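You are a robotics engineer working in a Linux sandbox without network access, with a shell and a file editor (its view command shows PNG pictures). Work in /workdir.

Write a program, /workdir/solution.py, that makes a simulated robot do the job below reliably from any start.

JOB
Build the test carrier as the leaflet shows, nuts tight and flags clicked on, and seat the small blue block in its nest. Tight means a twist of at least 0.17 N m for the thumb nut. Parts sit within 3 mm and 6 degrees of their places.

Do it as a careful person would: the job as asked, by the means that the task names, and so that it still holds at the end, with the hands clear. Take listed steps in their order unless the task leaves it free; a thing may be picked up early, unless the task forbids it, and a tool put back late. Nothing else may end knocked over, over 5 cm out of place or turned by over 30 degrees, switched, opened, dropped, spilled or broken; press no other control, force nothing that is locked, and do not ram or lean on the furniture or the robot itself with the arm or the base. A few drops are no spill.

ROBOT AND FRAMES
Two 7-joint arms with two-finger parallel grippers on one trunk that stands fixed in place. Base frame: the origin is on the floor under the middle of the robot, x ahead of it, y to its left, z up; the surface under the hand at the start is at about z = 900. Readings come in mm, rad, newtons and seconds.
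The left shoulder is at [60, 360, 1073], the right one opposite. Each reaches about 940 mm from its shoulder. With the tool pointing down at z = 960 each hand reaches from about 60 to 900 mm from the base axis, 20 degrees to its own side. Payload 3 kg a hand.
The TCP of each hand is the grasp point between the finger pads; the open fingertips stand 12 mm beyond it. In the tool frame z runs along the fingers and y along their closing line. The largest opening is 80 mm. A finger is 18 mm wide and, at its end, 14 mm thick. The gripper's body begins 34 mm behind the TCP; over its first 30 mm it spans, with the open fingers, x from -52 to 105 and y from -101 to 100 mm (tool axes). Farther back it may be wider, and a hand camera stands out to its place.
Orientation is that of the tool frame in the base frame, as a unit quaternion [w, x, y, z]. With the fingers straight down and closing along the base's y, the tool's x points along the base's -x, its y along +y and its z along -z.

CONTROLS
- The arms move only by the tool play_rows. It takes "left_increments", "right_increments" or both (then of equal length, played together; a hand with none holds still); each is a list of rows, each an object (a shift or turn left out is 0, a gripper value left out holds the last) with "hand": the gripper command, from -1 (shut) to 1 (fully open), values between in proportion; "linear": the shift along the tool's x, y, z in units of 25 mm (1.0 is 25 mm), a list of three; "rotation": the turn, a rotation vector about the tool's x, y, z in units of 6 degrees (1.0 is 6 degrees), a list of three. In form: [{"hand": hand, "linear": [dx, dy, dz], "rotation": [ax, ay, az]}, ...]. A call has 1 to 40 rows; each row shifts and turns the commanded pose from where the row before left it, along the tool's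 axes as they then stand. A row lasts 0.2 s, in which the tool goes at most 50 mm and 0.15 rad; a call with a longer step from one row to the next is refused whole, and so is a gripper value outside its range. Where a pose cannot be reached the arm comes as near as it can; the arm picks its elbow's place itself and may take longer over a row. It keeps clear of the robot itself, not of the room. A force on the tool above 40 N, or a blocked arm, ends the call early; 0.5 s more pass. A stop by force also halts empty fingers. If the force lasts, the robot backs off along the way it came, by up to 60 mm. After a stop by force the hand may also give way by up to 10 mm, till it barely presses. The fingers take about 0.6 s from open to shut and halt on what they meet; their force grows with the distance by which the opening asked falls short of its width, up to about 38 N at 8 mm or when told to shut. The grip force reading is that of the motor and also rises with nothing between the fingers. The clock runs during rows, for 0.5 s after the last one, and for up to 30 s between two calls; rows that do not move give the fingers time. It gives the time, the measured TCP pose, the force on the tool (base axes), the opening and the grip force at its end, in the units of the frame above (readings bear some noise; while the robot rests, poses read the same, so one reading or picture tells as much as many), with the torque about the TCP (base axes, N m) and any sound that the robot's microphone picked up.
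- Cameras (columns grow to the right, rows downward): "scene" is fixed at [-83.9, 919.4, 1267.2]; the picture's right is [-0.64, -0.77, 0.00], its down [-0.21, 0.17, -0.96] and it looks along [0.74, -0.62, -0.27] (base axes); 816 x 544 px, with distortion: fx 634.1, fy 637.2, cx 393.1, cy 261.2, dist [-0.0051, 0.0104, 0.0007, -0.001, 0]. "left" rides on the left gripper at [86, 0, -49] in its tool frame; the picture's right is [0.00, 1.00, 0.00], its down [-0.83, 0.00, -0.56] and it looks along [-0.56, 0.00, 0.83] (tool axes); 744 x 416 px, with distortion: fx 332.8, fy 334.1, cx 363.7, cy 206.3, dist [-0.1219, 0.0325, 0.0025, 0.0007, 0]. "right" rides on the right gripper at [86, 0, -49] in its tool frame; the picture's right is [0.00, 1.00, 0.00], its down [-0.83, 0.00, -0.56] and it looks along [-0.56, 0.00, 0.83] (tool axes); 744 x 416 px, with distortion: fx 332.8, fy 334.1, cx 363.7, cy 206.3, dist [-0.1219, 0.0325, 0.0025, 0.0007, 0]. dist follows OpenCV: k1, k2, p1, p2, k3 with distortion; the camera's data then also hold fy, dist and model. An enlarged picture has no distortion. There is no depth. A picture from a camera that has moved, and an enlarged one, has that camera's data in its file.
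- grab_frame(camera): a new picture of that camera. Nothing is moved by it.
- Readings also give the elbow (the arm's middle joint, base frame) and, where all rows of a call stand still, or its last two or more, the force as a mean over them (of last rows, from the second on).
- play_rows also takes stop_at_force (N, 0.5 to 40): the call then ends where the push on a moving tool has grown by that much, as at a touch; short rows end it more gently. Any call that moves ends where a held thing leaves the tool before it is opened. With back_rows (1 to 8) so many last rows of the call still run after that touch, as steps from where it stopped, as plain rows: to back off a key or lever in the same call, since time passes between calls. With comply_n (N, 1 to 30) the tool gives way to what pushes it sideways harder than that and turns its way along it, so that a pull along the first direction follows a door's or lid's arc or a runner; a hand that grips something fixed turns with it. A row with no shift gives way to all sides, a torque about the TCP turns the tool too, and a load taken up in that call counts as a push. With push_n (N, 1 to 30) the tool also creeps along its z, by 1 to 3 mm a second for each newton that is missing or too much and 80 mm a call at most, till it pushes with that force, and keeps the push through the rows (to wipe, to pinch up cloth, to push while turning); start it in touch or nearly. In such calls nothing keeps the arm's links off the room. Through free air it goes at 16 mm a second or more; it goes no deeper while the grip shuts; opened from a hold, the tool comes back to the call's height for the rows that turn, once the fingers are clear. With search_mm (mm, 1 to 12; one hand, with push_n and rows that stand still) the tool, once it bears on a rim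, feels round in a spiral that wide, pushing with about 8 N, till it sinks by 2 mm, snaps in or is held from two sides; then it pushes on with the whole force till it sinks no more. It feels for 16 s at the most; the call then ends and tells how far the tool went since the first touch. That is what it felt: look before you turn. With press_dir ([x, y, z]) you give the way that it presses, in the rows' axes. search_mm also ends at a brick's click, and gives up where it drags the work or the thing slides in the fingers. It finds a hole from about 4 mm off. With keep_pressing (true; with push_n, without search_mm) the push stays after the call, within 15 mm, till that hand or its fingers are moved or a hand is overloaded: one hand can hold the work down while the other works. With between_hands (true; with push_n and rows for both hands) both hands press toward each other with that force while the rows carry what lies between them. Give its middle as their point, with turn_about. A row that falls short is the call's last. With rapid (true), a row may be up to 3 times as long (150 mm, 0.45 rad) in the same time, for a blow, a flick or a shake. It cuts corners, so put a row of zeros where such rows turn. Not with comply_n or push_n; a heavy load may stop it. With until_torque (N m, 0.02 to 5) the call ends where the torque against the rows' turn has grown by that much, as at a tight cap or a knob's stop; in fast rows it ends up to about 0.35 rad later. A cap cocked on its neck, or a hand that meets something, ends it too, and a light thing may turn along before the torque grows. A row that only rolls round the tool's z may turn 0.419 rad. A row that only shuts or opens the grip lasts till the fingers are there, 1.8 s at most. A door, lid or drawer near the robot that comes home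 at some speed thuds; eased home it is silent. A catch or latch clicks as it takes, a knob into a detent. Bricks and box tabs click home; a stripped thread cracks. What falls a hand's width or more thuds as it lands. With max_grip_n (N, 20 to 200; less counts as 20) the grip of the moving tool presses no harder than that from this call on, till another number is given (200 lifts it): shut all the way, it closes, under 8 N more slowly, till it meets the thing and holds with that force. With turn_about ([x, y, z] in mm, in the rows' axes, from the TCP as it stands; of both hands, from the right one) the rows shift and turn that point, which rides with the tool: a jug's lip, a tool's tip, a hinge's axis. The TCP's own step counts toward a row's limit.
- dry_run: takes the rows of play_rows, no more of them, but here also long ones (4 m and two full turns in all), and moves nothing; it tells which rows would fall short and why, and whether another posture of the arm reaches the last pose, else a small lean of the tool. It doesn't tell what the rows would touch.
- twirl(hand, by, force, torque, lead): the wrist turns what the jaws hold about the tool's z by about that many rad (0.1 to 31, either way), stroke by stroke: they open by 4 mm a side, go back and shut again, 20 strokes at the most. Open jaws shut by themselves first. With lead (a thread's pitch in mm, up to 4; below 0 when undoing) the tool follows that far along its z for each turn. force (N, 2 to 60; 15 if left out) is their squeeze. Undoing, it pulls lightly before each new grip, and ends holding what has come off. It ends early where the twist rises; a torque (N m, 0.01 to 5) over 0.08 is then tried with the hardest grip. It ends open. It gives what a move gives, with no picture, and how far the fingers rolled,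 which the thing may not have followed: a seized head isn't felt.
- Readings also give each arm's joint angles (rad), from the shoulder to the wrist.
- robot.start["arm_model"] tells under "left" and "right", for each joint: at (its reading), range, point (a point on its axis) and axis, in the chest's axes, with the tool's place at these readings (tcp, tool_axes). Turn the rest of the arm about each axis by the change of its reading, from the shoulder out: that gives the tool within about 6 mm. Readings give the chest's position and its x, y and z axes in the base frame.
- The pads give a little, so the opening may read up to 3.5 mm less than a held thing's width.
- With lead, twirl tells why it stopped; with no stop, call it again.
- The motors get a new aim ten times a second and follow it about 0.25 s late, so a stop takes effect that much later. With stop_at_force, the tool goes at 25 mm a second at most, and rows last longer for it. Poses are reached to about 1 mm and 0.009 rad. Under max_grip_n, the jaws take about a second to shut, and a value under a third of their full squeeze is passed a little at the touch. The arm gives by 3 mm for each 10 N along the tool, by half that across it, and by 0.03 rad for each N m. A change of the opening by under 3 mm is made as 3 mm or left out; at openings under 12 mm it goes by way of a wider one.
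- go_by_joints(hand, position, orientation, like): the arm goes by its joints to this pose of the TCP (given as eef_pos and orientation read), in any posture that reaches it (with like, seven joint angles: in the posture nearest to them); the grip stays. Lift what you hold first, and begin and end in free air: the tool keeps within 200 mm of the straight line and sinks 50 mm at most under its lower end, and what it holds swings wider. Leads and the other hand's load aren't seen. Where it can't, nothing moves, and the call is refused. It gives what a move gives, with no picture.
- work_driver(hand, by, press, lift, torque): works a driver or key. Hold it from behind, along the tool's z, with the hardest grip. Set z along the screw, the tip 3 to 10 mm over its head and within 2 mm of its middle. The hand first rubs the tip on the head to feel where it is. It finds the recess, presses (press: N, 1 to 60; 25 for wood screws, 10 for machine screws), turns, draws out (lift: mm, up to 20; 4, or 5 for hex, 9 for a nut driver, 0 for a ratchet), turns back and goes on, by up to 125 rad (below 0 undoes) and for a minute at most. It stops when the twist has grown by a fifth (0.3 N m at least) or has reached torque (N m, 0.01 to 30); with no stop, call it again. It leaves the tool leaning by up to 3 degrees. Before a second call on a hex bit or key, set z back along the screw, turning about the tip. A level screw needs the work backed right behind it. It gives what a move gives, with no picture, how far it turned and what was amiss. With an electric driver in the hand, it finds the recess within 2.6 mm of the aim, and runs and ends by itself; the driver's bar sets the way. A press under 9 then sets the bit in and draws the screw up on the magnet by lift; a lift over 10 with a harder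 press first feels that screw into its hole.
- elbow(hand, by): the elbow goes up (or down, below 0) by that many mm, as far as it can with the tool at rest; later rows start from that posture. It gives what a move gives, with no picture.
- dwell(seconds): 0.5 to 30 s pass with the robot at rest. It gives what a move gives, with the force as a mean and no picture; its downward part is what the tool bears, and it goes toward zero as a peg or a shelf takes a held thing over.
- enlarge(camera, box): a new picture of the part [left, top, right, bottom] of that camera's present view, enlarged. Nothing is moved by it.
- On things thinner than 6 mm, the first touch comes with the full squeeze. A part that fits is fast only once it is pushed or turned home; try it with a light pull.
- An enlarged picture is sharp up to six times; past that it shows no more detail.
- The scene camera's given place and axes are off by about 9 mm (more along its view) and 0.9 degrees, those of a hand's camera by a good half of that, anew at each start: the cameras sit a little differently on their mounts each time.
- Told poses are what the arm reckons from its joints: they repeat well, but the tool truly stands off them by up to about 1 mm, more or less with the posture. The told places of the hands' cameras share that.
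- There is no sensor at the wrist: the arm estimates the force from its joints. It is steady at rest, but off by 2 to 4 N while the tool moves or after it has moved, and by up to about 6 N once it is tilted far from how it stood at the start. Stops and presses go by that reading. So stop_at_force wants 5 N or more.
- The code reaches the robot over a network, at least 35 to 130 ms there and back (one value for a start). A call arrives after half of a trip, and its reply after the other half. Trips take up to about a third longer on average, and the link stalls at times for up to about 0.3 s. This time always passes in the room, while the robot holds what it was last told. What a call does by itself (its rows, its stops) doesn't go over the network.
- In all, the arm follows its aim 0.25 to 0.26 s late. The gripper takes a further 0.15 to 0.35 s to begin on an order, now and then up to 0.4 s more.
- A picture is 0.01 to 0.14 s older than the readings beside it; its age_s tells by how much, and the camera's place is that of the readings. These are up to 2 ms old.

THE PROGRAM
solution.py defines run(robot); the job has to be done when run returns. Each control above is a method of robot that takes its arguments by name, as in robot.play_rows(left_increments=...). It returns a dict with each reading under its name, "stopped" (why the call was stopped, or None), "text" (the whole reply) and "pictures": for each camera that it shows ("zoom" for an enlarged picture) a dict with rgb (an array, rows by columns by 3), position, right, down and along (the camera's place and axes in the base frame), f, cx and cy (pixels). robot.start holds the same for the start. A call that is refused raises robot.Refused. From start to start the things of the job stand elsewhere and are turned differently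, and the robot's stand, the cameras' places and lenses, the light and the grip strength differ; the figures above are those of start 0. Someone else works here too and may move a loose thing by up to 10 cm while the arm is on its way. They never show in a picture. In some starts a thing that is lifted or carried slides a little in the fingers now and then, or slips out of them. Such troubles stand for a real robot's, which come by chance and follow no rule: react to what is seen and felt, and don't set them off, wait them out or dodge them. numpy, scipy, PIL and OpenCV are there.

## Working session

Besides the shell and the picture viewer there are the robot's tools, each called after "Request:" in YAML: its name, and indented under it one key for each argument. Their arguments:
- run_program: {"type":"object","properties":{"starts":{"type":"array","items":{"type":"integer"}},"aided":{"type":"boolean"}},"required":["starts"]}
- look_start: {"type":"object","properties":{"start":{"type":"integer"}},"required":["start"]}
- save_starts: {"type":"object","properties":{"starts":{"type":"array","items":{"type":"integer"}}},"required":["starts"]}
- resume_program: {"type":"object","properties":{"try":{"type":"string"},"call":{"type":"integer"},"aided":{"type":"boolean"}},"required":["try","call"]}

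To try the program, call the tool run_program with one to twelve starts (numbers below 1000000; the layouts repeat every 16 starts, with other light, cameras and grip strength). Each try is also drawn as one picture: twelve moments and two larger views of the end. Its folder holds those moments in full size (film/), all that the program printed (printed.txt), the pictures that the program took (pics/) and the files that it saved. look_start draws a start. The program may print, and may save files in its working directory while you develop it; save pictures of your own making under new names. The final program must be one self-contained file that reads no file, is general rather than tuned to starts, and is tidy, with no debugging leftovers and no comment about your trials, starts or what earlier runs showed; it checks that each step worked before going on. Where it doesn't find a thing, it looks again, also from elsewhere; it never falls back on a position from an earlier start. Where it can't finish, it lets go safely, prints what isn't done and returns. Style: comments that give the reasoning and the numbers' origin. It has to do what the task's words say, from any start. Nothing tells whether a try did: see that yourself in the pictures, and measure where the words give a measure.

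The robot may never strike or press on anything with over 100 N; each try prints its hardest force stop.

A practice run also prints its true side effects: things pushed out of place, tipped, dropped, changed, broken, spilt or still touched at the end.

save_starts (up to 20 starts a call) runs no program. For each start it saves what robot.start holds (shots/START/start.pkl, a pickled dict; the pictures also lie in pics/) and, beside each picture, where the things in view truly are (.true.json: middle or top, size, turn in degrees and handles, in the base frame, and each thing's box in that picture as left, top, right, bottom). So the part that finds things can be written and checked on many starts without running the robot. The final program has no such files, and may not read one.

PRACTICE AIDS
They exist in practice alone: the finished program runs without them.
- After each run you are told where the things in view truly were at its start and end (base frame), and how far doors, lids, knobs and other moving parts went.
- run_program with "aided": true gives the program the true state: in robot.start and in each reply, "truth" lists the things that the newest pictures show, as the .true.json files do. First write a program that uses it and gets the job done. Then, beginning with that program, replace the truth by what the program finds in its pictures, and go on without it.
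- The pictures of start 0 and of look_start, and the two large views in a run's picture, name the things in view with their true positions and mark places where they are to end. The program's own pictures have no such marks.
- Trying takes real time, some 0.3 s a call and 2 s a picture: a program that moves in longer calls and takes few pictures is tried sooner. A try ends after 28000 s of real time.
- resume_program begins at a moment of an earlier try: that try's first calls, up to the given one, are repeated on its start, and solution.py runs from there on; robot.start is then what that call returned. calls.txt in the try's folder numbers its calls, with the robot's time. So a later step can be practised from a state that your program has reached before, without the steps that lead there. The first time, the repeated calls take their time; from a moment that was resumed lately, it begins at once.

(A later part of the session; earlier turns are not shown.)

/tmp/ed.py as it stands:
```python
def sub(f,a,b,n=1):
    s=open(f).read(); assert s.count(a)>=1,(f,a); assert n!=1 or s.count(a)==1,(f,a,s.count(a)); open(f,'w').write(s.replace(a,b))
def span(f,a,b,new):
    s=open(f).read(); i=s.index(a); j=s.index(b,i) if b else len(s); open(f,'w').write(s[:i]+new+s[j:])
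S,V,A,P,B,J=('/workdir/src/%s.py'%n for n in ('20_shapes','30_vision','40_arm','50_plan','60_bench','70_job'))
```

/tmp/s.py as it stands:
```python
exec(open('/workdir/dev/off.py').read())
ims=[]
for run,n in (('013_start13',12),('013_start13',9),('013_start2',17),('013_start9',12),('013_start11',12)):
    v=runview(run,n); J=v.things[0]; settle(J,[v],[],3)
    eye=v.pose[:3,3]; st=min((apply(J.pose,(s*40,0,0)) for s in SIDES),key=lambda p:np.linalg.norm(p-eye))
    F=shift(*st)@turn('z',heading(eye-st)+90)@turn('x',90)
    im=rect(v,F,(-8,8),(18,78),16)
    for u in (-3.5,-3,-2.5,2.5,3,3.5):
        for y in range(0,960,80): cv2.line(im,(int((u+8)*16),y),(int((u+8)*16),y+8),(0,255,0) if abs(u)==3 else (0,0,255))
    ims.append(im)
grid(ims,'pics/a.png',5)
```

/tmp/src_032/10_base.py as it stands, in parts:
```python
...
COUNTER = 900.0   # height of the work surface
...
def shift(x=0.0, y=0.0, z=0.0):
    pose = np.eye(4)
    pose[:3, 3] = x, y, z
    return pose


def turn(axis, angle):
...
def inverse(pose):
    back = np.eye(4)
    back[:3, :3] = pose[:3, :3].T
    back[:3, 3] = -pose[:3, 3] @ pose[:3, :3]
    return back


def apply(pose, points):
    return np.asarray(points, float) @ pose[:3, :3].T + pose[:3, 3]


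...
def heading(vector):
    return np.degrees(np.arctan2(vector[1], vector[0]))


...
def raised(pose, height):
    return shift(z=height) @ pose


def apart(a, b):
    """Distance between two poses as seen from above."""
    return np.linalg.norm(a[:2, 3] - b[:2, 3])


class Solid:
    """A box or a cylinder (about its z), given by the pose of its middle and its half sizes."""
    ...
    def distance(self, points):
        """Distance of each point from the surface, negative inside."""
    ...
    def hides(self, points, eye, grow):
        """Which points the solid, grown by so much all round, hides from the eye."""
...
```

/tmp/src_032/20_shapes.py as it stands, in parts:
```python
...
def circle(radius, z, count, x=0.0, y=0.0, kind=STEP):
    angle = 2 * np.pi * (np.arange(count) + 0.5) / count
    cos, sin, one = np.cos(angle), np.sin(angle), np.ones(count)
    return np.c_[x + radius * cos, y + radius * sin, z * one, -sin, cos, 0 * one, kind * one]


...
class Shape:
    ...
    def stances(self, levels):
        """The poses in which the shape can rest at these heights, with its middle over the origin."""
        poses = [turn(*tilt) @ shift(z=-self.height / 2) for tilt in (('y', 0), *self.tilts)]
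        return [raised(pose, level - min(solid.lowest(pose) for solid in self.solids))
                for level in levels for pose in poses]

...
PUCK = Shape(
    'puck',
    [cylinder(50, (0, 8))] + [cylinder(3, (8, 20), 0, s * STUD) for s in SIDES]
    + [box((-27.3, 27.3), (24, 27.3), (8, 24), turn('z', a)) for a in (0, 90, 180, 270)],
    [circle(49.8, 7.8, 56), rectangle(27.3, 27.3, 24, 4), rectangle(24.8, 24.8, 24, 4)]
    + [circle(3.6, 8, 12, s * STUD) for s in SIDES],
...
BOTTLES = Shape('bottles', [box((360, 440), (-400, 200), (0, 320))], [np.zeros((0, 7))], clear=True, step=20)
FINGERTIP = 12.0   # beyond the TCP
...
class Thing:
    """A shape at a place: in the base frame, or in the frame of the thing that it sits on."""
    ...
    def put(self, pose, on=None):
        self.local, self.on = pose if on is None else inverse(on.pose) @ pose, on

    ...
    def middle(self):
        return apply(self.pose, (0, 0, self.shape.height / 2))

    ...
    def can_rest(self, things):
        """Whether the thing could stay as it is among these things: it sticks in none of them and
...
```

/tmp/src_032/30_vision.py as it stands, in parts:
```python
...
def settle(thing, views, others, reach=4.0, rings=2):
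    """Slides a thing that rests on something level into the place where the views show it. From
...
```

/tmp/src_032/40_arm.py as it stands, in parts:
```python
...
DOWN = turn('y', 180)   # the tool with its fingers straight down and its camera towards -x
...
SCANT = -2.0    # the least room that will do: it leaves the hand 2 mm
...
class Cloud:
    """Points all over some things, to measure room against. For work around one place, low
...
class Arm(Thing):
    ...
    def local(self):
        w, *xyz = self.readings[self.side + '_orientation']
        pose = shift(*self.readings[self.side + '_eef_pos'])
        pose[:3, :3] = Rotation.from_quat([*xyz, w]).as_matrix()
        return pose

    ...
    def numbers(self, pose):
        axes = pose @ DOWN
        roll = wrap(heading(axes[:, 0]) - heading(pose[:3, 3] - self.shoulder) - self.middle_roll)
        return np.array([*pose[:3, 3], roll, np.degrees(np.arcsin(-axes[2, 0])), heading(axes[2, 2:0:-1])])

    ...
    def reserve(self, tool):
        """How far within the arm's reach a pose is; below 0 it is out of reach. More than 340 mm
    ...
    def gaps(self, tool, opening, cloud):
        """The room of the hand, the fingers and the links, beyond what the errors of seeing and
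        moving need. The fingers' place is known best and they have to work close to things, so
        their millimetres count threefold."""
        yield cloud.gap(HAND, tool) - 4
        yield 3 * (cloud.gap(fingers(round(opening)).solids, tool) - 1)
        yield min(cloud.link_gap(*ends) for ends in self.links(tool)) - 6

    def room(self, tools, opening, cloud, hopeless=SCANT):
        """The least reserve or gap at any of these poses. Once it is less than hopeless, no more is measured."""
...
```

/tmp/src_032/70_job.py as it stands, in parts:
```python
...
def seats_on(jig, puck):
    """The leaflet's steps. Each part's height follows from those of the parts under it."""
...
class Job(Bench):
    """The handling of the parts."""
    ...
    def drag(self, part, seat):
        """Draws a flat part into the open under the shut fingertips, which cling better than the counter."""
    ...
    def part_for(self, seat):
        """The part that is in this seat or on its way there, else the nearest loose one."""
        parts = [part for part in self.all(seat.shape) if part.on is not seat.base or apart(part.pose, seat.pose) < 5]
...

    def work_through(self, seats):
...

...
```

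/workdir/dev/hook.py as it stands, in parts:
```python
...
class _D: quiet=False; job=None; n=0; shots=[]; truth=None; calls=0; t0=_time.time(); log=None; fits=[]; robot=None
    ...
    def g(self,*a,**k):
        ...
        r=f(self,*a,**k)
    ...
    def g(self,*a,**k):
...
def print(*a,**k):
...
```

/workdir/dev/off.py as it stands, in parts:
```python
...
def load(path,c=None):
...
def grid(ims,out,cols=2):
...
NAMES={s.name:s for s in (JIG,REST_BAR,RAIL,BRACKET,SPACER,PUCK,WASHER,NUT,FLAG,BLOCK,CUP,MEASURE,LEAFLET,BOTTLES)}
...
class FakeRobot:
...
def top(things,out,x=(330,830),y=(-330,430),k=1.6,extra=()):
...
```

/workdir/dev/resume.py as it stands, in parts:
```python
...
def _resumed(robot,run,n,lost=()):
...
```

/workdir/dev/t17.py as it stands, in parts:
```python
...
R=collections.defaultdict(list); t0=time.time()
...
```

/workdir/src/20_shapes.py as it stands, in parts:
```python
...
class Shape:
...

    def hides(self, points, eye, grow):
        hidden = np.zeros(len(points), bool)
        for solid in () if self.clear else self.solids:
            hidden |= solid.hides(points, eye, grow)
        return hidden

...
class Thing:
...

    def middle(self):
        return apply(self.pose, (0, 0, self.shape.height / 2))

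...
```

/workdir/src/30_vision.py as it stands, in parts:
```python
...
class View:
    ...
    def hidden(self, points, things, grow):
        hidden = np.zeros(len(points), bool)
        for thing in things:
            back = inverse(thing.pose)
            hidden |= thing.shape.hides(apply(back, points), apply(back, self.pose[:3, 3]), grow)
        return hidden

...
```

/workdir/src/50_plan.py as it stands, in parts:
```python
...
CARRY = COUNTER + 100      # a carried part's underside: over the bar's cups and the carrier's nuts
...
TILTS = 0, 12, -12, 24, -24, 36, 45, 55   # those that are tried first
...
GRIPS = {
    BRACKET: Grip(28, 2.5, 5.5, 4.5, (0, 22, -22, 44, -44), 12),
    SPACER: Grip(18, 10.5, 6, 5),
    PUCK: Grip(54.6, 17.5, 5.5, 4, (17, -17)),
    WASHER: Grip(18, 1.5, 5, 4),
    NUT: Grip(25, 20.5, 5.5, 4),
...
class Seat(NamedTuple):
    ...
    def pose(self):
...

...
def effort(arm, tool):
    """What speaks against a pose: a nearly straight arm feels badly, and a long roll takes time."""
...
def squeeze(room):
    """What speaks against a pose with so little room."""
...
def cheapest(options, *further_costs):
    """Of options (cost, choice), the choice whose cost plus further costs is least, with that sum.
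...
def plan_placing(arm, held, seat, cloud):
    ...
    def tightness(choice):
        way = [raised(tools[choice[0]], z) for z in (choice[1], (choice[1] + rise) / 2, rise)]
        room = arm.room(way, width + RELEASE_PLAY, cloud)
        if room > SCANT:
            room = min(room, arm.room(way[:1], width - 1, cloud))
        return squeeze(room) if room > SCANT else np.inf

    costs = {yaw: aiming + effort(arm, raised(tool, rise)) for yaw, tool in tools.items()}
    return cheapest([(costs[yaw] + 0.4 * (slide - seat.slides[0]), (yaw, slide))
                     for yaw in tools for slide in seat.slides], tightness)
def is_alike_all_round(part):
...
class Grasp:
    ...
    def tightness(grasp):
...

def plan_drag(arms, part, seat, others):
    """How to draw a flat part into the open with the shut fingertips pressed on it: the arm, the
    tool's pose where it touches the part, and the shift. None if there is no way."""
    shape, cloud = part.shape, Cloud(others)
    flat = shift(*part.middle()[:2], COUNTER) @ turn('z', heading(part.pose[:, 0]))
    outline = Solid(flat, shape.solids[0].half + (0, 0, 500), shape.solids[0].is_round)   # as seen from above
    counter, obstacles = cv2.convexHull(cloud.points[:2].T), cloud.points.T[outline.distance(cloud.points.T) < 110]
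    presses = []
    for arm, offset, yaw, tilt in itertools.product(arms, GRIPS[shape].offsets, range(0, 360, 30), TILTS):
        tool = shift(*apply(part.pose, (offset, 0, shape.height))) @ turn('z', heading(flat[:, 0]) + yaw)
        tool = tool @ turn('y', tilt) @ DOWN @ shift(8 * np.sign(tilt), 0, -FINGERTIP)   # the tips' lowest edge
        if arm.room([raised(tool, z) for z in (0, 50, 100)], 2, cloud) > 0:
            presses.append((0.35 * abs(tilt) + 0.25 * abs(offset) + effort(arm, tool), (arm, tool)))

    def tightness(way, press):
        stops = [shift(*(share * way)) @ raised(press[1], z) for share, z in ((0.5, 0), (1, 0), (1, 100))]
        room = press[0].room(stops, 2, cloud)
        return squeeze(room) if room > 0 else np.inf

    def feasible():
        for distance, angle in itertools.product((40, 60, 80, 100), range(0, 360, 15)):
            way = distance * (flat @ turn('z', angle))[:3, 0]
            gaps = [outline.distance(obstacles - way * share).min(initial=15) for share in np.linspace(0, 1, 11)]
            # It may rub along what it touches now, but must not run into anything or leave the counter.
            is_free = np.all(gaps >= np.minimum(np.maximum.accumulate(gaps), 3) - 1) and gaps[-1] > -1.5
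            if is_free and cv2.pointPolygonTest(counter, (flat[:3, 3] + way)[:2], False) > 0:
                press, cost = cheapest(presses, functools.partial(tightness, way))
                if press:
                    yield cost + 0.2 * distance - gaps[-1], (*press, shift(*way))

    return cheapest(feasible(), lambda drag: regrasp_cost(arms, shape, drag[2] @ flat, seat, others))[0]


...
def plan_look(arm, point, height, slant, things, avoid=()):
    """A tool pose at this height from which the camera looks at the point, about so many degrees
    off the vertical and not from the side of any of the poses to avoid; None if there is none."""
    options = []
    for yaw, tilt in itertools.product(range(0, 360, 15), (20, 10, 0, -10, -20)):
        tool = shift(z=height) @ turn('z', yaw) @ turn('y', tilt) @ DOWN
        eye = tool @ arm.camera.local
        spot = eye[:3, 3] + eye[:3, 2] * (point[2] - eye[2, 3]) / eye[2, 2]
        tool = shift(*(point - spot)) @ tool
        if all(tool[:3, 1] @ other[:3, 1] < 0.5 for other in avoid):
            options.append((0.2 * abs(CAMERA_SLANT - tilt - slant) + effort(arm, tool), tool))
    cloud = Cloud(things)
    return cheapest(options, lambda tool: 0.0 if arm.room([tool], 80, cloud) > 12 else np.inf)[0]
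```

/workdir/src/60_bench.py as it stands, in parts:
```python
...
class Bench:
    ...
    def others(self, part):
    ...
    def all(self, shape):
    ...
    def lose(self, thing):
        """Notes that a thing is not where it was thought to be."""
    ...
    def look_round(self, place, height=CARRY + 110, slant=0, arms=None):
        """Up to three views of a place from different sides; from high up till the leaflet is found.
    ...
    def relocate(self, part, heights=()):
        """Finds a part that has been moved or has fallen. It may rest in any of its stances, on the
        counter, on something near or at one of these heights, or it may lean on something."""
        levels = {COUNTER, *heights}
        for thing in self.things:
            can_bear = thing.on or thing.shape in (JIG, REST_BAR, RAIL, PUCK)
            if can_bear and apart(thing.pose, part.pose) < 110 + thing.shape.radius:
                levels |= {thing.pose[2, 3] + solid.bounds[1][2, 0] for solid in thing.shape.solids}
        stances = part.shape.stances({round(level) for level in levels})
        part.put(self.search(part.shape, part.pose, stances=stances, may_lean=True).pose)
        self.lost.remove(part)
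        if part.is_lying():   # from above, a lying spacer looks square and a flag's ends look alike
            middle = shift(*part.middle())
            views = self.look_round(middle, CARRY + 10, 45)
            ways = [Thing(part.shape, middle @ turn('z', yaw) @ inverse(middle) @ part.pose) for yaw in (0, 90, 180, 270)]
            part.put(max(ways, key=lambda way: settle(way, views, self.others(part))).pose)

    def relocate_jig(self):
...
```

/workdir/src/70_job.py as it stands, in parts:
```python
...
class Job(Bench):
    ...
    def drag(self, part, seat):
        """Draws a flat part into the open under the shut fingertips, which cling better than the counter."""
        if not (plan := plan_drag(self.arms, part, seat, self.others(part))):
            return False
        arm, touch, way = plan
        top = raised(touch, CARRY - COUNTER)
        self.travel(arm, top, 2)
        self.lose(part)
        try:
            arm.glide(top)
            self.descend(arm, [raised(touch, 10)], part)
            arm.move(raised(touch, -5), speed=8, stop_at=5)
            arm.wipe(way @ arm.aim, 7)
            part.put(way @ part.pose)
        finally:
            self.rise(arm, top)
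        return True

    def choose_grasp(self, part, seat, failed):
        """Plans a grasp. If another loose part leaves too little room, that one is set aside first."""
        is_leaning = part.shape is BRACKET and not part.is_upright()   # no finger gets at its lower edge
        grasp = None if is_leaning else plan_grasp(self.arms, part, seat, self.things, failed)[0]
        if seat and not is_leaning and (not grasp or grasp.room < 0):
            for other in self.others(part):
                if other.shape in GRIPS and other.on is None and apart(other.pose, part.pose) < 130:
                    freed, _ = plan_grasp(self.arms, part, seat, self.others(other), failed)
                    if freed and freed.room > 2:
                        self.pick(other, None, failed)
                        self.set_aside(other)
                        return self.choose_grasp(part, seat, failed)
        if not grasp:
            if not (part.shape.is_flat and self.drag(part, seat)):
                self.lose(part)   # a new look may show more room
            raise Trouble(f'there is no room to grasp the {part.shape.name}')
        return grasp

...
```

```bash
cd /workdir; cat > /tmp/c7.py <<'E'
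import glob,re
for f in sorted(glob.glob('runs/*/log.txt')):
    run=f.split('/')[1]
    if int(run[:3])<20: continue
    L=open(f).read().split('\n'); ev=[]
    for i,l in enumerate(L):
        if l.startswith('!!!') and ('slipped' in l or 'come along' in l):
            part=[x for x in L[:i] if x.startswith(('> pick','> place','> set_aside'))][-1].split('[')[0][2:]
            fo=[x for x in L[i:] if x.strip().startswith('found')]
            ev.append(part+(re.sub(r'\s+',' ',fo[0].split('truth')[0])[6:] if fo else 'notfound'))
    end=[l for l in L if l.startswith('!!!')][-1:] or ['']
    ok='built' in end[0]
    if ev or not ok: print(run,'OK' if ok else 'FAIL '+end[0][13:60],'|',' ; '.join(ev[:2])[:170])
E
python /tmp/c7.py; ls runs | cut -c1-3 | uniq -c | tr '\n' ' '; cat dev/mix.sh
```

```text
020_start3 FAIL 2, 11.6, 983.9] [-2.7, -0.9, 2.1] 14.1 ['heard: | 
021_start32 FAIL  (most recent call last): | 
021_start33 FAIL is not clear of the work: there is no room to s | 
021_start34 FAIL  (most recent call last): | pick thumb nut notfound
021_start36 FAIL  (most recent call last): | 
021_start37 FAIL the bracket could not be put in its place. Not  | pick bracket  bracket [622.1 175. 925.2 1.8 4.7 1.3] 
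021_start38 FAIL  (most recent call last): | 
021_start39 FAIL the washer could not be put in its place. Not d | 
021_start40 FAIL the washer could not be put in its place. Not d | 
021_start42 FAIL the washer could not be put in its place. Not d | 
021_start44 FAIL the flag could not be put in its place. Not don | 
021_start46 FAIL the washer could not be put in its place. Not d | 
021_start47 FAIL the flag could not be put in its place. Not don | 
022_start33 FAIL the thumb nut could not be put in its place. No | place thumb nut  thumb nut [638.6 88.4 997. 180. -0. 180. ] 
022_start34 FAIL  spacer tilt 23 | pick washer  washer [474. 138.6 900. 0. -0. -0. ]  ; pick block  block [ 796.6 -119.7 900. 43.7 -0. 0. ] 
022_start37 FAIL the block could not be put in its place. Not do | 
022_start56 FAIL  (most recent call last): | pick block  block [727. 190.4 900. 84.8 -0. -0. ]  ; pick washer notfound
022_start57 FAIL  spacer tilt -1 | pick washer  washer [369.2 124.7 900. 0. 0. -0. ]  ; pick puck  puck [ 444.6 -102.8 900. 0.7 0. -0. ] 
023_start25 OK | place flag  flag [556.4 -89. 900. 0. 0. -0. ] 
023_start51 OK | pick thumb nut  thumb nut [ 628.8 -167.2 907.1 97.4 71. -0. ] 
023_start67 FAIL  washer tilt 11 | pick thumb nut  flag [ 431. -157. 907.5 34.3 90. 0. ]  ; pick flag  flag [ 431. -157. 907.5 34.3 90. 0. ] 
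023_start72 FAIL  (most recent call last): | pick thumb nut  puck [672.1 27.4 900. 91.1 0. 0. ]  ; pick washer  puck [672.1 27.4 900. 91.1 0. 0. ] 
023_start73 FAIL  flag tilt 0 | pick thumb nut  thumb nut [ 388.9 -121.8 907.1 -78.6 71. -0. ]  ; pick puck  puck [ 501.7 -115.5 900. 175.9 -0. -0. ] 
025_start102 FAIL enough. Not done: spacer, spacer, puck, washer, | 
026_start74 FAIL  flag tilt -1 | pick block  block [777.9 11.3 900. 56.6 0. 0. ]  ; pick thumb nut  thumb nut [ 666.8 -69.1 907.1 -172.9 71. 0. ] 
026_start75 FAIL  block tilt -0 | pick spacer  spacer [646.7 -76.7 900. 0. -0. 0. ]  ; pick thumb nut  thumb nut [ 594.8 -105.7 907.1 -154.7 71. -0. ] 
026_start76 FAIL  block tilt -1 | pick spacer  spacer [662.3 122.1 900. 0. -0. -0. ]  ; pick bracket  bracket [539.9 213.3 905.5 152.9 0.5 -24.8] 
026_start77 FAIL  bracket tilt -12 | pick thumb nut  thumb nut [ 631.3 -127.2 900. 0. 0. 0. ]  ; pick washer  washer [482.7 11.5 900. -0. -0. -0. ] 
026_start79 OK | place thumb nut  thumb nut [ 568.9 -115.5 900. 0. -0. 0. ] 
026_start82 FAIL is not clear of the work: the right hand stoppe | 
026_start84 OK | pick thumb nut  thumb nut [ 706.2 -163.7 900. 0. -0. 0. ] 
026_start86 FAIL the bracket could not be put in its place. Not  | pick bracket  bracket [558.1 238.8 900. 1.5 -0. 0. ] 
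026_start87 OK | pick thumb nut  thumb nut [ 598.8 -214.5 927. 180. -0. 180. ] 
027_start86 FAIL there is no room to grasp the bracket. | 
028_start76 FAIL there is no room to grasp the bracket. | 
029_start1010 OK | pick spacer  spacer [627. 57.4 900. 0. 0. 0. ]  ; pick flag  flag [445.3 -55.5 900. 0. 0. 0. ] 
029_start1011 OK | pick puck  puck [ 532.1 -189.6 900. 91.5 0. 0. ] 
029_start1020 FAIL the jig is nowhere to be seen. Not done: bracke | 
029_start1023 FAIL the puck is nowhere to be seen. Not done: thumb | pick flag  flag [ 604.6 -308.7 900. -0. -0. 0. ] 
030_start1017 FAIL  | 
030_start1018 FAIL  | 
030_start1021 FAIL  | 
030_start1023 FAIL  | 
031_start1023 OK | pick puck  puck [ 700.6 -185.4 900. 26. -0. 0. ]  ; place washer  washer [546.4 -1.1 900. 0. 0. 0. ] 
031_start1024 FAIL the block could not be put in its place. Not do | 
031_start1028 OK | place bracket  bracket [617.1 203.5 924. 54.9 0. -0. ] 
031_start1031 FAIL the jig is nowhere to be seen. Not done: puck,  | 
031_start1032 FAIL the jig is nowhere to be seen. Not done: puck,  | 
031_start1036 FAIL the jig is nowhere to be seen. Not done: puck,  | 
032_start1045 OK | place flag  flag [601. -49.1 900. 0. -0. -0. ] 
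032_start1046 FAIL the spacer could not be put in its place. Not d | place spacer  spacer [604.5 -14.4 909. 163.7 90. 0. ] 
032_start1049 OK | pick spacer  spacer [ 528.5 -221.3 900. 0. -0. 0. ]  ; place thumb nut  thumb nut [489.7 -91.9 900. 0.1 -0. -0. ] 
      1 002       1 003       1 004       1 005       1 006       1 007       1 008       4 010       4 011      12 012       4 013       1 014       1 015       1 016       1 017       4 018       6 019       1 020      12 021      12 022      12 023       3 024       1 025      12 026       1 027       1 028      12 029       4 030      12 031      12 032 #!/bin/sh
# mix.sh "layouts for drop practice" seed
cd /workdir; (cat src/*.py dev/hook.py; echo "_DROPS=[$1]; _SEED=$2; _LIMIT=1700"; cat dev/drop.py) > solution.py; python -m py_compile solution.py
```

```bash
cd /workdir; export OMP_NUM_THREADS=1 OPENBLAS_NUM_THREADS=1; cat > /tmp/e4.py <<'E'
exec(open('/tmp/ed.py').read())
span(P,'def plan_drag(','    def tightness(way, press):','''def plan_drag(arms, part, seat, others):
    """How to draw a part into the open with the shut fingertips pressed on it: the arm, the
    tool's pose where it touches the part, and the shift. None if there is no way."""
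    shape, cloud, points = part.shape, Cloud(others), part.points()
    under = shift(*part.middle()[:2], COUNTER) @ turn('z', heading(part.pose[:, 1]) - 90)
    outline = Solid(under, np.abs(apply(inverse(under), points)).max(0) + (0, 0, 500), is_alike_all_round(part))
    counter, obstacles = cv2.convexHull(cloud.points[:2].T), cloud.points.T[outline.distance(cloud.points.T) < 110]
    if shape.is_flat:   # it comes to lie flat, even if it leans on something now
        rest, spots = under, apply(part.pose, [(offset, 0, shape.height) for offset in GRIPS[shape].offsets])
    else:
        rest, spots = part.pose, [(*under[:2, 3], points[:, 2].max())]
    presses = []
    for arm, spot, aside, yaw, tilt in itertools.product(arms, spots, (0, 6, -6), range(0, 360, 30), TILTS):
        tool = shift(*spot) @ turn('z', heading(under[:, 0]) + yaw) @ shift(aside) @ turn('y', tilt)
        tool = tool @ DOWN @ shift(8 * np.sign(tilt), 0, -FINGERTIP)   # the tips' lowest edge
        if arm.room([raised(tool, z) for z in (0, 50, 100)], 2, cloud) > 0:
            cost = 0.35 * abs(tilt) + 0.25 * apart(shift(*spot), under) + 2 * abs(aside)
            presses.append((cost + effort(arm, tool), (arm, tool)))

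''')
sub(P,"way = distance * (flat @ turn('z', angle))[:3, 0]","way = distance * (under @ turn('z', angle))[:3, 0]")
sub(P,"(flat[:3, 3] + way)[:2]","(under[:3, 3] + way)[:2]")
sub(P,"drag[2] @ flat, seat","drag[2] @ rest, seat")
sub(J,"Draws a flat part into the open","Draws a part into the open")
sub(J,"if not (part.shape.is_flat and self.drag(part, seat)):","if not self.drag(part, seat):")
E
python /tmp/e4.py; cat > dev/t22.py <<'E'
import warnings; warnings.simplefilter('ignore')
exec(open('/workdir/dev/off.py').read())
L={int(l.split()[0]) for l in []}
for k in sys.argv[1]:
  infos=[l for l in open(f'/tmp/m{k}.txt') if 'NONE' in l]
  for f,info in zip(sorted(glob.glob(f'/tmp/none_{k}_*.pkl'),key=lambda f:int(f.split('_')[-1][:-4])),infos):
    D=pickle.load(open(f,'rb')); T=[Thing(NAMES[a],b) for a,b,c in D]; part=[t for t,d in zip(T,D) if d[2]][0]
    job=Job(FakeRobot(int(info.split()[0]))); job.seen=T; t0=time.time()
    dr=plan_drag(job.arms,part,None,job.others(part))
    print(f[10:-4],info.split(':')[0],'->',dr and (dr[0].side,dr[0].numbers(dr[1]).round(),dr[2][:2,3].round()),'%.0fs'%(time.time()-t0),flush=True)
E
(python dev/t22.py 1 > /tmp/n1.txt & python dev/t22.py 2 > /tmp/n2.txt; wait); cat /tmp/n1.txt /tmp/n2.txt
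```

```text
1_1 13 flag tilt 90 at [566.  23.] yaw 151 by jig -> ('right', array([567.,  17., 927.,  22.,  -0.,   0.]), array([ 69., -73.])) 13s
1_2 0 washer tilt 0 at [747. 212.] yaw 0 by jig -> None 2s
1_4 14 washer tilt 0 at [416. 154.] yaw -29 by jig -> ('right', array([410., 155., 917.,  70.,  36.,   0.]), array([-23.,  32.])) 22s
1_7 14 washer tilt 0 at [652. 240.] yaw -130 by cup -> None 1s
1_11 12 washer tilt 0 at [735. 349.] yaw 94 by spirit measure -> None 1s
1_12 8 thumb nut tilt 0 at [768. 335.] yaw 90 by cup -> None 1s
1_19 14 flag tilt 180 at [617. 203.] yaw 48 by cup -> None 1s
1_23 7 thumb nut tilt 0 at [734. 315.] yaw 0 by cup -> None 1s
1_28 12 washer tilt 0 at [635.  66.] yaw -180 by jig -> None 2s
1_30 7 thumb nut tilt 71 at [688.  98.] yaw -180 by block -> ('right', array([689., 100., 942., -12., -24.,   0.]), array([ 56., -22.])) 3s
1_33 3 flag tilt 90 at [741. 268.] yaw 43 by spirit measure -> None 1s
1_34 10 washer tilt 0 at [609.  28.] yaw 9 by jig -> None 2s
2_1 13 washer tilt 0 at [575.  28.] yaw -156 by jig -> ('left', array([576.,  22., 917.,  -6.,  36.,   0.]), array([ 24., -32.])) 45s
2_3 2 flag tilt 180 at [717. 260.] yaw -176 by cup -> None 1s
2_7 9 washer tilt 0 at [532.   2.] yaw -90 by jig -> None 2s
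2_8 1 flag tilt 90 at [777. 257.] yaw 0 by cup -> None 1s
2_10 1 washer tilt 0 at [697.  38.] yaw -90 by jig -> None 2s
2_11 1 flag tilt 180 at [682. 131.] yaw 127 by jig -> ('left', array([678., 127., 938., 103.,  -0.,   0.]), array([-32.,  24.])) 3s
2_13 8 washer tilt 0 at [837. 354.] yaw -180 by cup -> None 1s
2_14 0 thumb nut tilt 180 at [852. 240.] yaw -112 by cup -> None 1s
2_17 15 washer tilt 0 at [824. 202.] yaw 159 by cup -> None 1s
2_19 4 spacer tilt 90 at [652. 341.] yaw -150 by bracket rest -> None 1s
2_21 15 flag tilt 0 at [803. 251.] yaw -162 by spirit measure -> None 1s
2_23 5 washer tilt 0 at [512.  64.] yaw -180 by jig -> ('right', array([506.,  65., 917.,  85.,  36.,   0.]), array([-37.,  14.])) 29s
2_24 8 thumb nut tilt 71 at [812. 294.] yaw 141 by cup -> None 1s
2_25 15 spacer tilt 0 at [779. 281.] yaw -180 by spirit measure -> None 1s
2_27 8 flag tilt 180 at [729. 216.] yaw -88 by block -> None 1s
2_30 7 flag tilt 180 at [662. 251.] yaw -112 by bracket rest -> None 2s
2_32 15 flag tilt 180 at [765. 145.] yaw 83 by cup -> None 1s
2_38 4 washer tilt 0 at [740. 359.] yaw 65 by cup -> None 1s
```

```bash
cd /workdir; export OMP_NUM_THREADS=1 OPENBLAS_NUM_THREADS=1; cat > /tmp/c8.py <<'E'
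import warnings; warnings.simplefilter('ignore')
exec(open('/workdir/dev/off.py').read())
ims=[]
for name,n in (('1_2',0),('1_28',12),('1_34',10),('2_7',9),('2_10',1),('2_27',8)):
    D=pickle.load(open(f'/tmp/none_{name}.pkl','rb')); T=[Thing(NAMES[a],b) for a,b,c in D]; part=[t for t,d in zip(T,D) if d[2]][0]
    job=Job(FakeRobot(n)); job.seen=T; cloud=Cloud(job.others(part),part.pose); R=[]
    spot=(*part.middle()[:2],part.points()[:,2].max())
    for arm,aside,yaw,tilt in itertools.product(job.arms,(0,6,-6,8,-8),range(0,360,10),(0,12,-12,24,-24,-30,30,36,45,55)):
        tool=shift(*spot)@turn('z',yaw)@shift(aside)@turn('y',tilt)@DOWN@shift(8*np.sign(tilt),0,-FINGERTIP)
        if arm.reserve(tool)>0: g=np.array(list(arm.gaps(tool,2,cloud))); R.append((g.min(),arm.side,aside,yaw,tilt,g.round(1)))
    print(name,*sorted(R,key=lambda r:-r[0])[:3],sep='\n   ')
    x,y=part.pose[:2,3]; im=top([t for t in T if t.shape is not BOTTLES],None,(x-150,x+150),(y-150,y+150),1.5); cv2.circle(im,(225,225),16,(255,0,255),1); ims.append(im)
grid(ims,'/tmp/a.png',3)
E
python /tmp/c8.py
```

```text
1_2
   (np.float64(-12.2724609375), 'left', 0, 180, 12, array([-12.3,  -8.3,  78.7]))
   (np.float64(-12.719451904296875), 'left', -8, 180, 0, array([-12.7,   3. ,  80.8]))
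   (np.float64(-12.83453369140625), 'left', 6, 30, -12, array([-12.8, -10.9,  93.2]))
1_28
   (np.float64(0.22366247751251223), 'left', 8, 350, 24, array([ 3. ,  0.2, 88.2]))
   (np.float64(0.22366247751251223), 'right', 8, 350, 24, array([  3. ,   0.2, 171.2]))
   (np.float64(-0.9996099104780574), 'left', 8, 350, 30, array([-1. ,  2. , 90.9]))
1_34
   (np.float64(4.765650970186016), 'left', 8, 180, 36, array([  6.7,   4.8, 158. ]))
   (np.float64(4.765650970186016), 'right', 8, 180, 36, array([  6.7,   4.8, 189.3]))
   (np.float64(2.7588799043677104), 'left', 8, 180, 30, array([ 10. ,   2.8, 160.3]))
2_7
   (np.float64(1.7934605622081854), 'left', 8, 0, 24, array([ 5.2,  1.8, 69.3]))
   (np.float64(1.7934605622081854), 'right', 8, 0, 24, array([  5.2,   1.8, 162.2]))
   (np.float64(0.804729557963642), 'left', 8, 350, 30, array([ 2.7,  0.8, 84.1]))
2_10
   (np.float64(-0.752197265625), 'left', 6, 0, 24, array([ 5.8, -0.8, 67.1]))
   (np.float64(-0.752197265625), 'left', -6, 180, -24, array([ 0.9, -0.8, 67.1]))
   (np.float64(-3.0473394724095373), 'left', 8, 10, 24, array([-3. , -1.2, 53.1]))
2_27
   (np.float64(-2.91558837890625), 'left', 8, 60, -12, array([ 0.2, -2.9, 95.7]))
   (np.float64(-2.91558837890625), 'left', -8, 240, 12, array([ 0.2, -2.9, 95.7]))
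   (np.float64(-3.687744140625), 'left', 6, 70, -12, array([ -3.7,   1.4, 100.1]))
```

View /tmp/a.png

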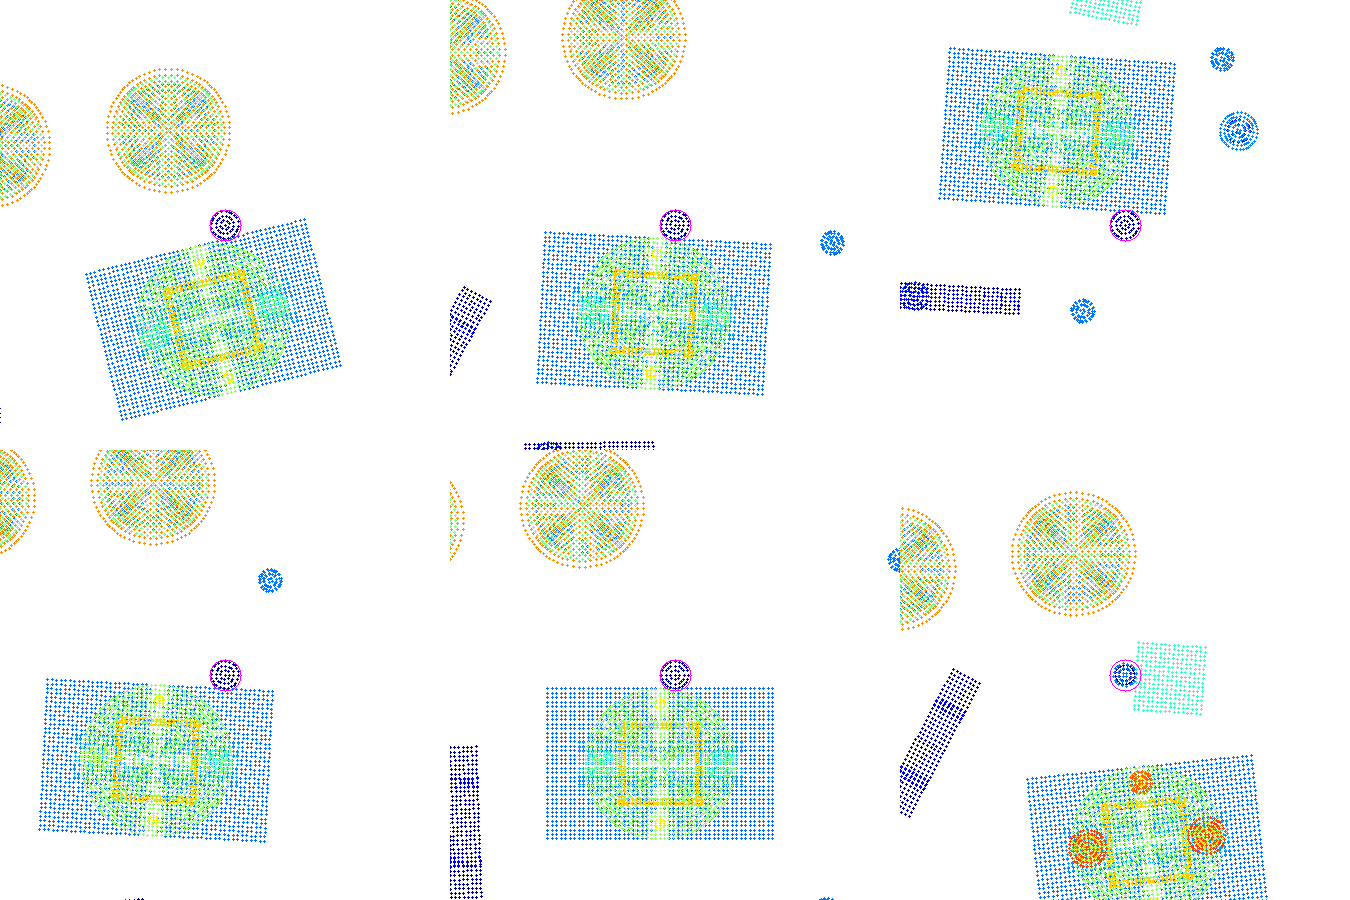

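```bash
cd /workdir; export OMP_NUM_THREADS=1 OPENBLAS_NUM_THREADS=1; cat > /tmp/e5.py <<'E'
exec(open('/tmp/ed.py').read())
sub(P,"spots, (0, 6, -6), range(0, 360, 30), TILTS)","spots, (0, 7, -7), range(0, 360, 15), TILTS)")
sub(P,'''        if arm.room([raised(tool, z) for z in (0, 50, 100)], 2, cloud) > 0:
            cost = 0.35 * abs(tilt) + 0.25 * apart(shift(*spot), under) + 2 * abs(aside)
            presses.append((cost + effort(arm, tool), (arm, tool)))
''','''        if (room := arm.room([raised(tool, z) for z in (0, 50, 100)], 2, cloud)) > SCANT:
            cost = 0.35 * abs(tilt) + 0.25 * apart(shift(*spot), under) + 2 * abs(aside)
            presses.append((cost + squeeze(room) + effort(arm, tool), (arm, tool)))
    presses = sorted(presses, key=lambda press: press[0])[:60]
''')
sub(P,'''        return squeeze(room) if room > 0 else np.inf

    def feasible():
        for distance''','''        return squeeze(room) if room > SCANT else np.inf

    def feasible():
        for distance''')
sub(P,'''    off the vertical and not from the side of any of the poses to avoid; None if there is none."""''','''    off the vertical, past the things if it can, and not from the side of any of the poses to
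    avoid; None if there is none."""''')
span(P,'''    cloud = Cloud(things)
    return cheapest(options, lambda tool: 0.0 if arm.room([tool], 80''',None,'''    cloud = Cloud(things)

    def cover(tool):
        return 5 * sum(thing.hides(point[None], apply(tool, arm.camera.local[:3, 3]), -1)[0] for thing in things)

    return cheapest(options, cover, lambda tool: 0.0 if arm.room([tool], 80, cloud) > 12 else np.inf)[0]
''')
sub(S,'''    def middle(self):''','''    def hides(self, points, eye, grow):
        back = inverse(self.pose)
        return self.shape.hides(apply(back, points), apply(back, eye), grow)

    def middle(self):''')
sub(V,'''            back = inverse(thing.pose)
            hidden |= thing.shape.hides(apply(back, points), apply(back, self.pose[:3, 3]), grow)
''','''            hidden |= thing.hides(points, self.pose[:3, 3], grow)
''')
sub(B,'''            ways = [Thing(part.shape, middle @ turn('z', yaw) @ inverse(middle) @ part.pose) for yaw in (0, 90, 180, 270)]
            part.put(max(ways, key=lambda way: settle(way, views, self.others(part))).pose)
''','''            level = shift(*middle[:2, 3]) @ turn('z', heading(part.pose[:, 1]) - 90)
            poses = [inverse(level) @ part.pose] + part.shape.stances([COUNTER])
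            ways = [Thing(part.shape, level @ turn('z', yaw) @ pose) for pose in poses for yaw in (0, 90, 180, 270)]
            part.put(max(ways, key=lambda way: settle(way, views, self.others(part))).pose)
''')
E
python /tmp/e5.py; (python dev/t22.py 1 > /tmp/n1.txt & python dev/t22.py 2 > /tmp/n2.txt; wait); grep -h "jig\|block" /tmp/n1.txt /tmp/n2.txt; cat dev/t16.py; cat dev/resume.py; cat dev/exp.sh
```

```text
1_1 13 flag tilt 90 at [566.  23.] yaw 151 by jig -> ('left', array([567.,  18., 928.,   2.,  55.,   0.]), array([-97., -23.])) 12s
1_2 0 washer tilt 0 at [747. 212.] yaw 0 by jig -> None 2s
1_4 14 washer tilt 0 at [416. 154.] yaw -29 by jig -> ('right', array([409., 155., 917.,  70.,  36.,   0.]), array([-23.,  32.])) 23s
1_28 12 washer tilt 0 at [635.  66.] yaw -180 by jig -> ('left', array([640.,  66., 917.,  69.,  24.,   0.]), array([ 12., -59.])) 7s
1_30 7 thumb nut tilt 71 at [688.  98.] yaw -180 by block -> ('right', array([688., 100., 942.,   3., -24.,   0.]), array([ 56., -22.])) 3s
1_34 10 washer tilt 0 at [609.  28.] yaw 9 by jig -> ('right', array([602.,  29., 917.,  89.,  36.,   0.]), array([-17., -36.])) 26s
2_1 13 washer tilt 0 at [575.  28.] yaw -156 by jig -> ('left', array([576.,  18., 917.,  -5.,  45.,   0.]), array([ 24., -32.])) 46s
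2_7 9 washer tilt 0 at [532.   2.] yaw -90 by jig -> ('left', array([537.,   2., 917.,  79.,  24.,   0.]), array([ 12., -59.])) 12s
2_10 1 washer tilt 0 at [697.  38.] yaw -90 by jig -> None 3s
2_11 1 flag tilt 180 at [682. 131.] yaw 127 by jig -> ('right', array([687., 133., 939., -61., -12.,   0.]), array([-5., 40.])) 19s
2_23 5 washer tilt 0 at [512.  64.] yaw -180 by jig -> ('right', array([505.,  65., 917.,  85.,  36.,   0.]), array([-37.,  14.])) 31s
2_27 8 flag tilt 180 at [729. 216.] yaw -88 by block -> None 2s
# offline relocate on all recorded searches: t16.py 'runs glob' [only first-view numbers]
exec(open('/workdir/dev/off.py').read())
import re
NM={'bracket':'belt bracket','puck':'carrier puck','spacer':'spacer','washer':'washer','block':'small block','thumb nut':'thumb nut','flag':'sensor flag'}
def offline_relocate(run,n,name):
    job,v=runjob(run,n); vs=[runview(run,k) for k in range(n,n+3)]
    for w in vs: w.camera=v.camera if w.side==v.side else w.camera
    e=v.pose; near=e[:3,3]+e[:3,2]*(900-e[2,3])/e[2,2]
    part=Thing(NAMES[name],shift(*near)); job.seen.append(part); job.lost.append(part); calls=[]
    def lr(place,h,slant=0):
        calls.append(place); return vs if len(calls)<=1 else []
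    job.look_round=lr; before={t:t.pose for t in job.things}; t0=time.time(); got=[]
    f0=Overhead.find
    def f(self,shape,count,known,**k):
        r=f0(self,shape,count,known,**k); got.extend(r); return r
    Overhead.find=lambda self,shape,count,known,stances=None,**k:(f if k.get('may_lean') else f0)(self,shape,count,known,stances=stances,**k)
    try: job.relocate(part,(953,) if name=='block' else ())
    except Trouble as e: pass
    Overhead.find=f0
    tr=[t for w in vs for t in (w.truth or []) if t['name']==NM[name] and not any(np.linalg.norm(u.middle()-t['centre'])<5 for u in before if u.shape is part.shape)]
    s='NOTHING'
    if got:
        part.put(got[0].pose); s='at %s tilt %.0f'%(part.middle().round(),np.degrees(np.arccos(np.clip(part.pose[2,2],-1,1))))
        if tr: s+=' err %s'%(part.middle()-tr[0]['centre']).round(1)
    print(run,n,name,s,'| true',tr and (tr[0]['centre'],tr[0]['tilt'],round(np.hypot(*(tr[0]['centre']-near)[:2]))),'%.0fs'%(time.time()-t0),[(t.shape.name,desc(t.pose)[:4].round()) for t in before if apart(t.pose,before[t])>4],flush=True)
    return [crop(w,[part],part.middle(),50,others=job.things) for w in vs]
if __name__=='__main__':
    ims=[]
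    for f in sorted(glob.glob('runs/%s/log.txt'%sys.argv[1])):
        L=open(f).read().split('\n'); last=None; k=0
        for i,l in enumerate(L):
            if m:=re.match(r'> relocate ([a-z ]+) \[',l):
                ns=[int(q[1]) for x in L[i:i+14] if (q:=re.search(r'look (\d+)',x))][:3]
                k=k+1 if m[1]==last else 0; last=m[1]
                if len(ns)==3 and (str(ns[0]) in sys.argv[2:] if sys.argv[2:] else k<1): ims+=offline_relocate(f.split('/')[1],ns[0],m[1])
    if sys.argv[2:]: grid(ims,'/tmp/g.png',3)
# ---- resume harness (dev only): _RUN, _VIEW, _STEPS set before
_N={s.name:s for s in (JIG,REST_BAR,RAIL,BRACKET,SPACER,PUCK,WASHER,NUT,FLAG,BLOCK,CUP,MEASURE,LEAFLET,BOTTLES)}
def _resumed(robot,run,n,lost=()):
    L=lambda k:_pickle.load(open('/workdir/runs/%s/view%03d.pkl'%(run,k),'rb'))
    start=dict(robot.start); first=_pickle.load(open('/workdir/shots/%d/start.pkl'%(int(run.split('start')[1])%16),'rb'))
    for k in first: robot.start.setdefault(k,first[k])
    job=Job(robot); D=[L(k) for k in range(n+1)]; d=D[-1]
    for a in job.arms: a.camera.local=[x for x in D if x['side']==a.side][-1]['mount']
    if job.arms[0].side!=d['side']: job.arms.reverse()
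    job.seen=[Thing(_N[a],b) for a,b,c in d['things']]; job.jig,=job.all(JIG)
    for t,(a,b,c) in zip(job.seen,d['things']):
        if c: t.put(t.pose,job.arms[0])
        elif t is not job.jig and apart(t.pose,job.jig.pose)<45 and t.pose[2,3]>920: t.put(t.pose,job.jig)
    cams={a.side:a.camera for a in job.arms}
    V=[View(x['pic'],x['tool'],cams[x['side']],x['opening']) for x in D[:8]]
    job.counter=Overhead(V,*WORK_AREA,job.all(LEAFLET)).bare_counter([t for t in job.things if t.shape in GRIPS])
    for shape,pose in lost: job.seen.append(Thing(shape,pose)); job.lose(job.seen[-1])
    return job
#!/bin/sh
# exp.sh FILE: src + hook + an experiment's run()
cd /workdir; cat src/*.py dev/hook.py $1 > solution.py; python -m py_compile solution.py
```

```bash
cd /workdir; export OMP_NUM_THREADS=1 OPENBLAS_NUM_THREADS=1; cat > /tmp/e6.py <<'E'
exec(open('/tmp/ed.py').read())
sub(B,'''            part.put(max(ways, key=lambda way: settle(way, views, self.others(part))).pose)
''','''            part.put(max(ways, key=lambda way: settle(way, views, others) + 0.5 * way.can_rest(others)).pose)
''')
sub(B,'''            middle = shift(*part.middle())
            views = self.look_round(middle, CARRY + 10, 45)
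            level = shift(*middle[:2, 3]) @''','''            views, others = self.look_round(shift(*part.middle()), CARRY + 10, 45), self.others(part)
            level = shift(*part.middle()[:2]) @''')
E
python /tmp/e6.py; sed -n 160,170p runs/032_start1046/log.txt | cut -c1-200; sed -n 98,103p runs/032_start1046/calls.txt | cut -c1-150; grep -n -A2 "place washer" runs/032_start1049/log.txt | cut -c1-160; grep -B3 "place washer" runs/032_start1049/log.txt | cut -c1-100
cat > /tmp/x1.py <<'E'
_RUN='032_start1046'
exec(open('/workdir/dev/resume.py').read())
def run(robot):
    job=_resumed(robot,_RUN,29); part=job.any_load_dev=[t for t in job.seen if t.on in job.arms][0]; part.put(shift(570,10,1000)); job.lose(part)
    puck,=job.all(PUCK)
    try: job.work_through(seats_on(job.jig,puck)[2:3] if job.part_for(seats_on(job.jig,puck)[1]).on is job.jig else seats_on(job.jig,puck)[1:2])
    except Exception: print(_tb.format_exc())
E
(cat dev/resume.py; grep -v "^exec" /tmp/x1.py) > /tmp/x1f.py; dev/exp.sh /tmp/x1f.py
```

```text
     fit v28 0.96 spacer [ 492.3 -146.2  900.     0.    -0.    -0. ] ERR [0.3 0.8 0. ] yaw 0.0 truetilt 0;
  #95 t213 l play_ n3 [ 492.5 -145.8  932.2  -40.9    0.2    0.3] F [0.0, -0.9, 0.8] w 33.0 J [0.1, 0.7, 0.9] sw 131 (1s) 
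  #96 t215 l play_ n4 stop10 [ 492.7 -145.7  916.6  -40.9    0.2    0.4] F [-0.3, -1.0, 1.8] w 33.0 J [0.1, 0.8, 0.9] sw 138 (1s) 
  #97 t216 l play_ n1 hand0 [ 492.6 -146.   916.6  -40.9   -0.3    0.4] F [-0.5, -0.7, 1.5] w 16.6 J [0.1, 0.8, 0.9] sw 138 (2s) 
  #98 t221 l play_ n22 stop15 [ 491.9 -145.6 1017.2  -40.8   -0.3    0.4] F [0.8, -1.0, 0.9] w 16.6 J [0.0, 0.6, 1.0] sw 121 (10s) 
  #99 look 29 left
    hold v29 0.98 moved [-0.4   0.    0.    0.34  1.41 -0.34] [ 491.8 -145.8 1000.7    0.    -0.8    0.8] ERR [0.7 0.1 0.7] yaw -0.0 truetilt 0
> place spacer [437 real, 39 cpu]
  #100 l play_rows RAISED a part has slipped out of the left hand [ 572.9   18.3 1016.8  -43.4   -1.     0.5] w 0.0 stopped in row 6 (left hand): the held thing left the tool; the commanded pose is no
!!! Setback: a part has slipped out of the left hand.
> relocate spacer [439 real, 39 cpu]
98 220.8 s play_rows
99 220.9 s enlarge
100 222.6 s play_rows
101 224.3 s play_rows
102 224.4 s enlarge
103 227.2 s play_rows
268:> place washer [672 real, 52 cpu]
269-  #162 t350 r play_ n8 [ 478.4   89.  1006.8   -5.     0.8    1.4] F [0.2, -0.5, 0.7] w 16.5 J [0.1, 0.4, 0.8] sw 67 (6s) head pan, tilt: [-0.08, 0.777]
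270-  #163 look 46 right
--
299:> place washer [737 real, 53 cpu]
300-  #181 t376 r play_ n6 [ 472.5    8.4 1007.6   -0.1   -0.5   -0.8] F [1.0, 1.4, 0.6] w 16.5 J [-0.1, 0.1, 0.8] sw 24 (4s) head pan, tilt: [-0.08, 0.777]
301-  #182 look 51 right
  #160 t348 r play_ n19 stop15 [ 373.2   72.  1007.2   22.9    0.4    0.2] F [0.2, 0.3, -0.6] w 16.5
  #161 look 45 right
    hold v45 0.98 moved [ 0.08  0.1   0.13  1.61 -0.15  0.04] [ 373.4   71.5 1000.6   92.    -1.    
> place washer [672 real, 52 cpu]
--
  #179 t374 r play_ n19 stop15 [ 368.2  125.  1008.    -6.9    0.    -0.2] F [1.0, 0.7, -2.3] w 16.5
  #180 look 50 right
    hold v50 0.94 moved [ 0.15 -0.01  1.04 -0.86  0.84  0.  ] [ 368.2  124.8 1000.5   95.7    0.8   
> place washer [737 real, 53 cpu]
```

Request:
resume_program:
  try: "032_start1046"
  call: 100
  aided: true

```text
start 1046: the program ran to its end; ended at 453 s after 84 calls; force stops 0; side effects: none; picture: runs/033_start1046/film.png
truly, at the start (base frame, mm): belt jig middle [594.0, 76.0, 935.0], turned -105.0 degrees; belt bracket middle [568.0, 214.0, 915.0], turned 0.0 degrees; carrier puck middle [586.0, -89.0, 912.0], turned -172.0 degrees; spacer middle [770.0, 27.0, 908.0], turned -23.0 degrees; washer middle [472.0, 62.0, 914.0], turned -100.0 degrees; spacer middle [492.0, -147.0, 908.0], turned 49.0 degrees; washer middle [462.0, 9.0, 914.0], turned -100.0 degrees; small block middle [808.0, -48.0, 922.0], turned -18.0 degrees; thumb nut middle [719.0, -72.0, 913.0], turned -36.0 degrees; sensor flag middle [463.0, -39.0, 913.0], turned -26.0 degrees; thumb nut middle [555.0, -247.0, 913.0], turned -99.0 degrees; sensor flag middle [671.0, -169.0, 913.0], turned -12.0 degrees; carrier leaflet middle [577.0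, 464.0, 1033.0], turned -88.0 degrees; parts rest middle [568.0, 214.0, 906.0], turned 0.0 degrees; plastic cup middle [750.0, 220.0, 938.0], turned -90.0 degrees; spirit measure middle [760.0, 330.0, 944.0], turned -90.0 degrees
truly, at the end (base frame, mm): belt jig middle [593.0, 76.0, 935.0], turned -105.0 degrees; belt bracket middle [593.0, 76.0, 926.0], turned 75.0 degrees; carrier puck middle [586.0, -89.0, 912.0], turned -172.0 degrees; spacer middle [604.0, 115.0, 937.0], turned -21.0 degrees; washer middle [472.0, 62.0, 914.0], turned -100.0 degrees; spacer middle [582.0, 38.0, 937.0], turned 62.0 degrees; washer middle [462.0, 9.0, 914.0], turned -100.0 degrees; small block middle [808.0, -48.0, 922.0], turned -18.0 degrees; thumb nut middle [719.0, -72.0, 913.0], turned -36.0 degrees; sensor flag middle [463.0, -39.0, 913.0], turned -26.0 degrees; thumb nut middle [555.0, -247.0, 913.0], turned -99.0 degrees; sensor flag middle [671.0, -169.0, 913.0], turned -12.0 degrees; parts rest middle [467.0, 36.0, 906.0], turned -10.0 degrees; plastic cup middle [760.0, 100.0, 938.0], turned -90.0 degrees; parts rest middle [568.0, 214.0, 906.0], turned 0.0 degrees; plastic cup middle [750.0, 220.0, 938.0], turned -90.0 degrees
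truly, parts that move: main switch turns from 0 (shut) to 90 (open) degrees: 0 at the start, 0 to 0 on the way, 0 at the end; sugar syrup pump slides from 0 (shut) to 13 (open) mm: -0 at the start, -0 to -0 on the way, -0 at the end; first lane key slides from 0 (shut) to 5 (open) mm: -0 at the start, -0 to -0 on the way, -0 at the end
solution.py:558: UserWarning: Gimbal lock detected. Setting third angle to zero since it is not possible to uniquely determine all angles.
  match = fit([(view, thing) for view in views], freedom, (reach, reach * 0.6, reach * 0.35), others)
solution.py:2149: UserWarning: Gimbal lock detected. Setting third angle to zero since it is not possible to uniquely determine all angles.
  if after: after(self,r,*a)
```

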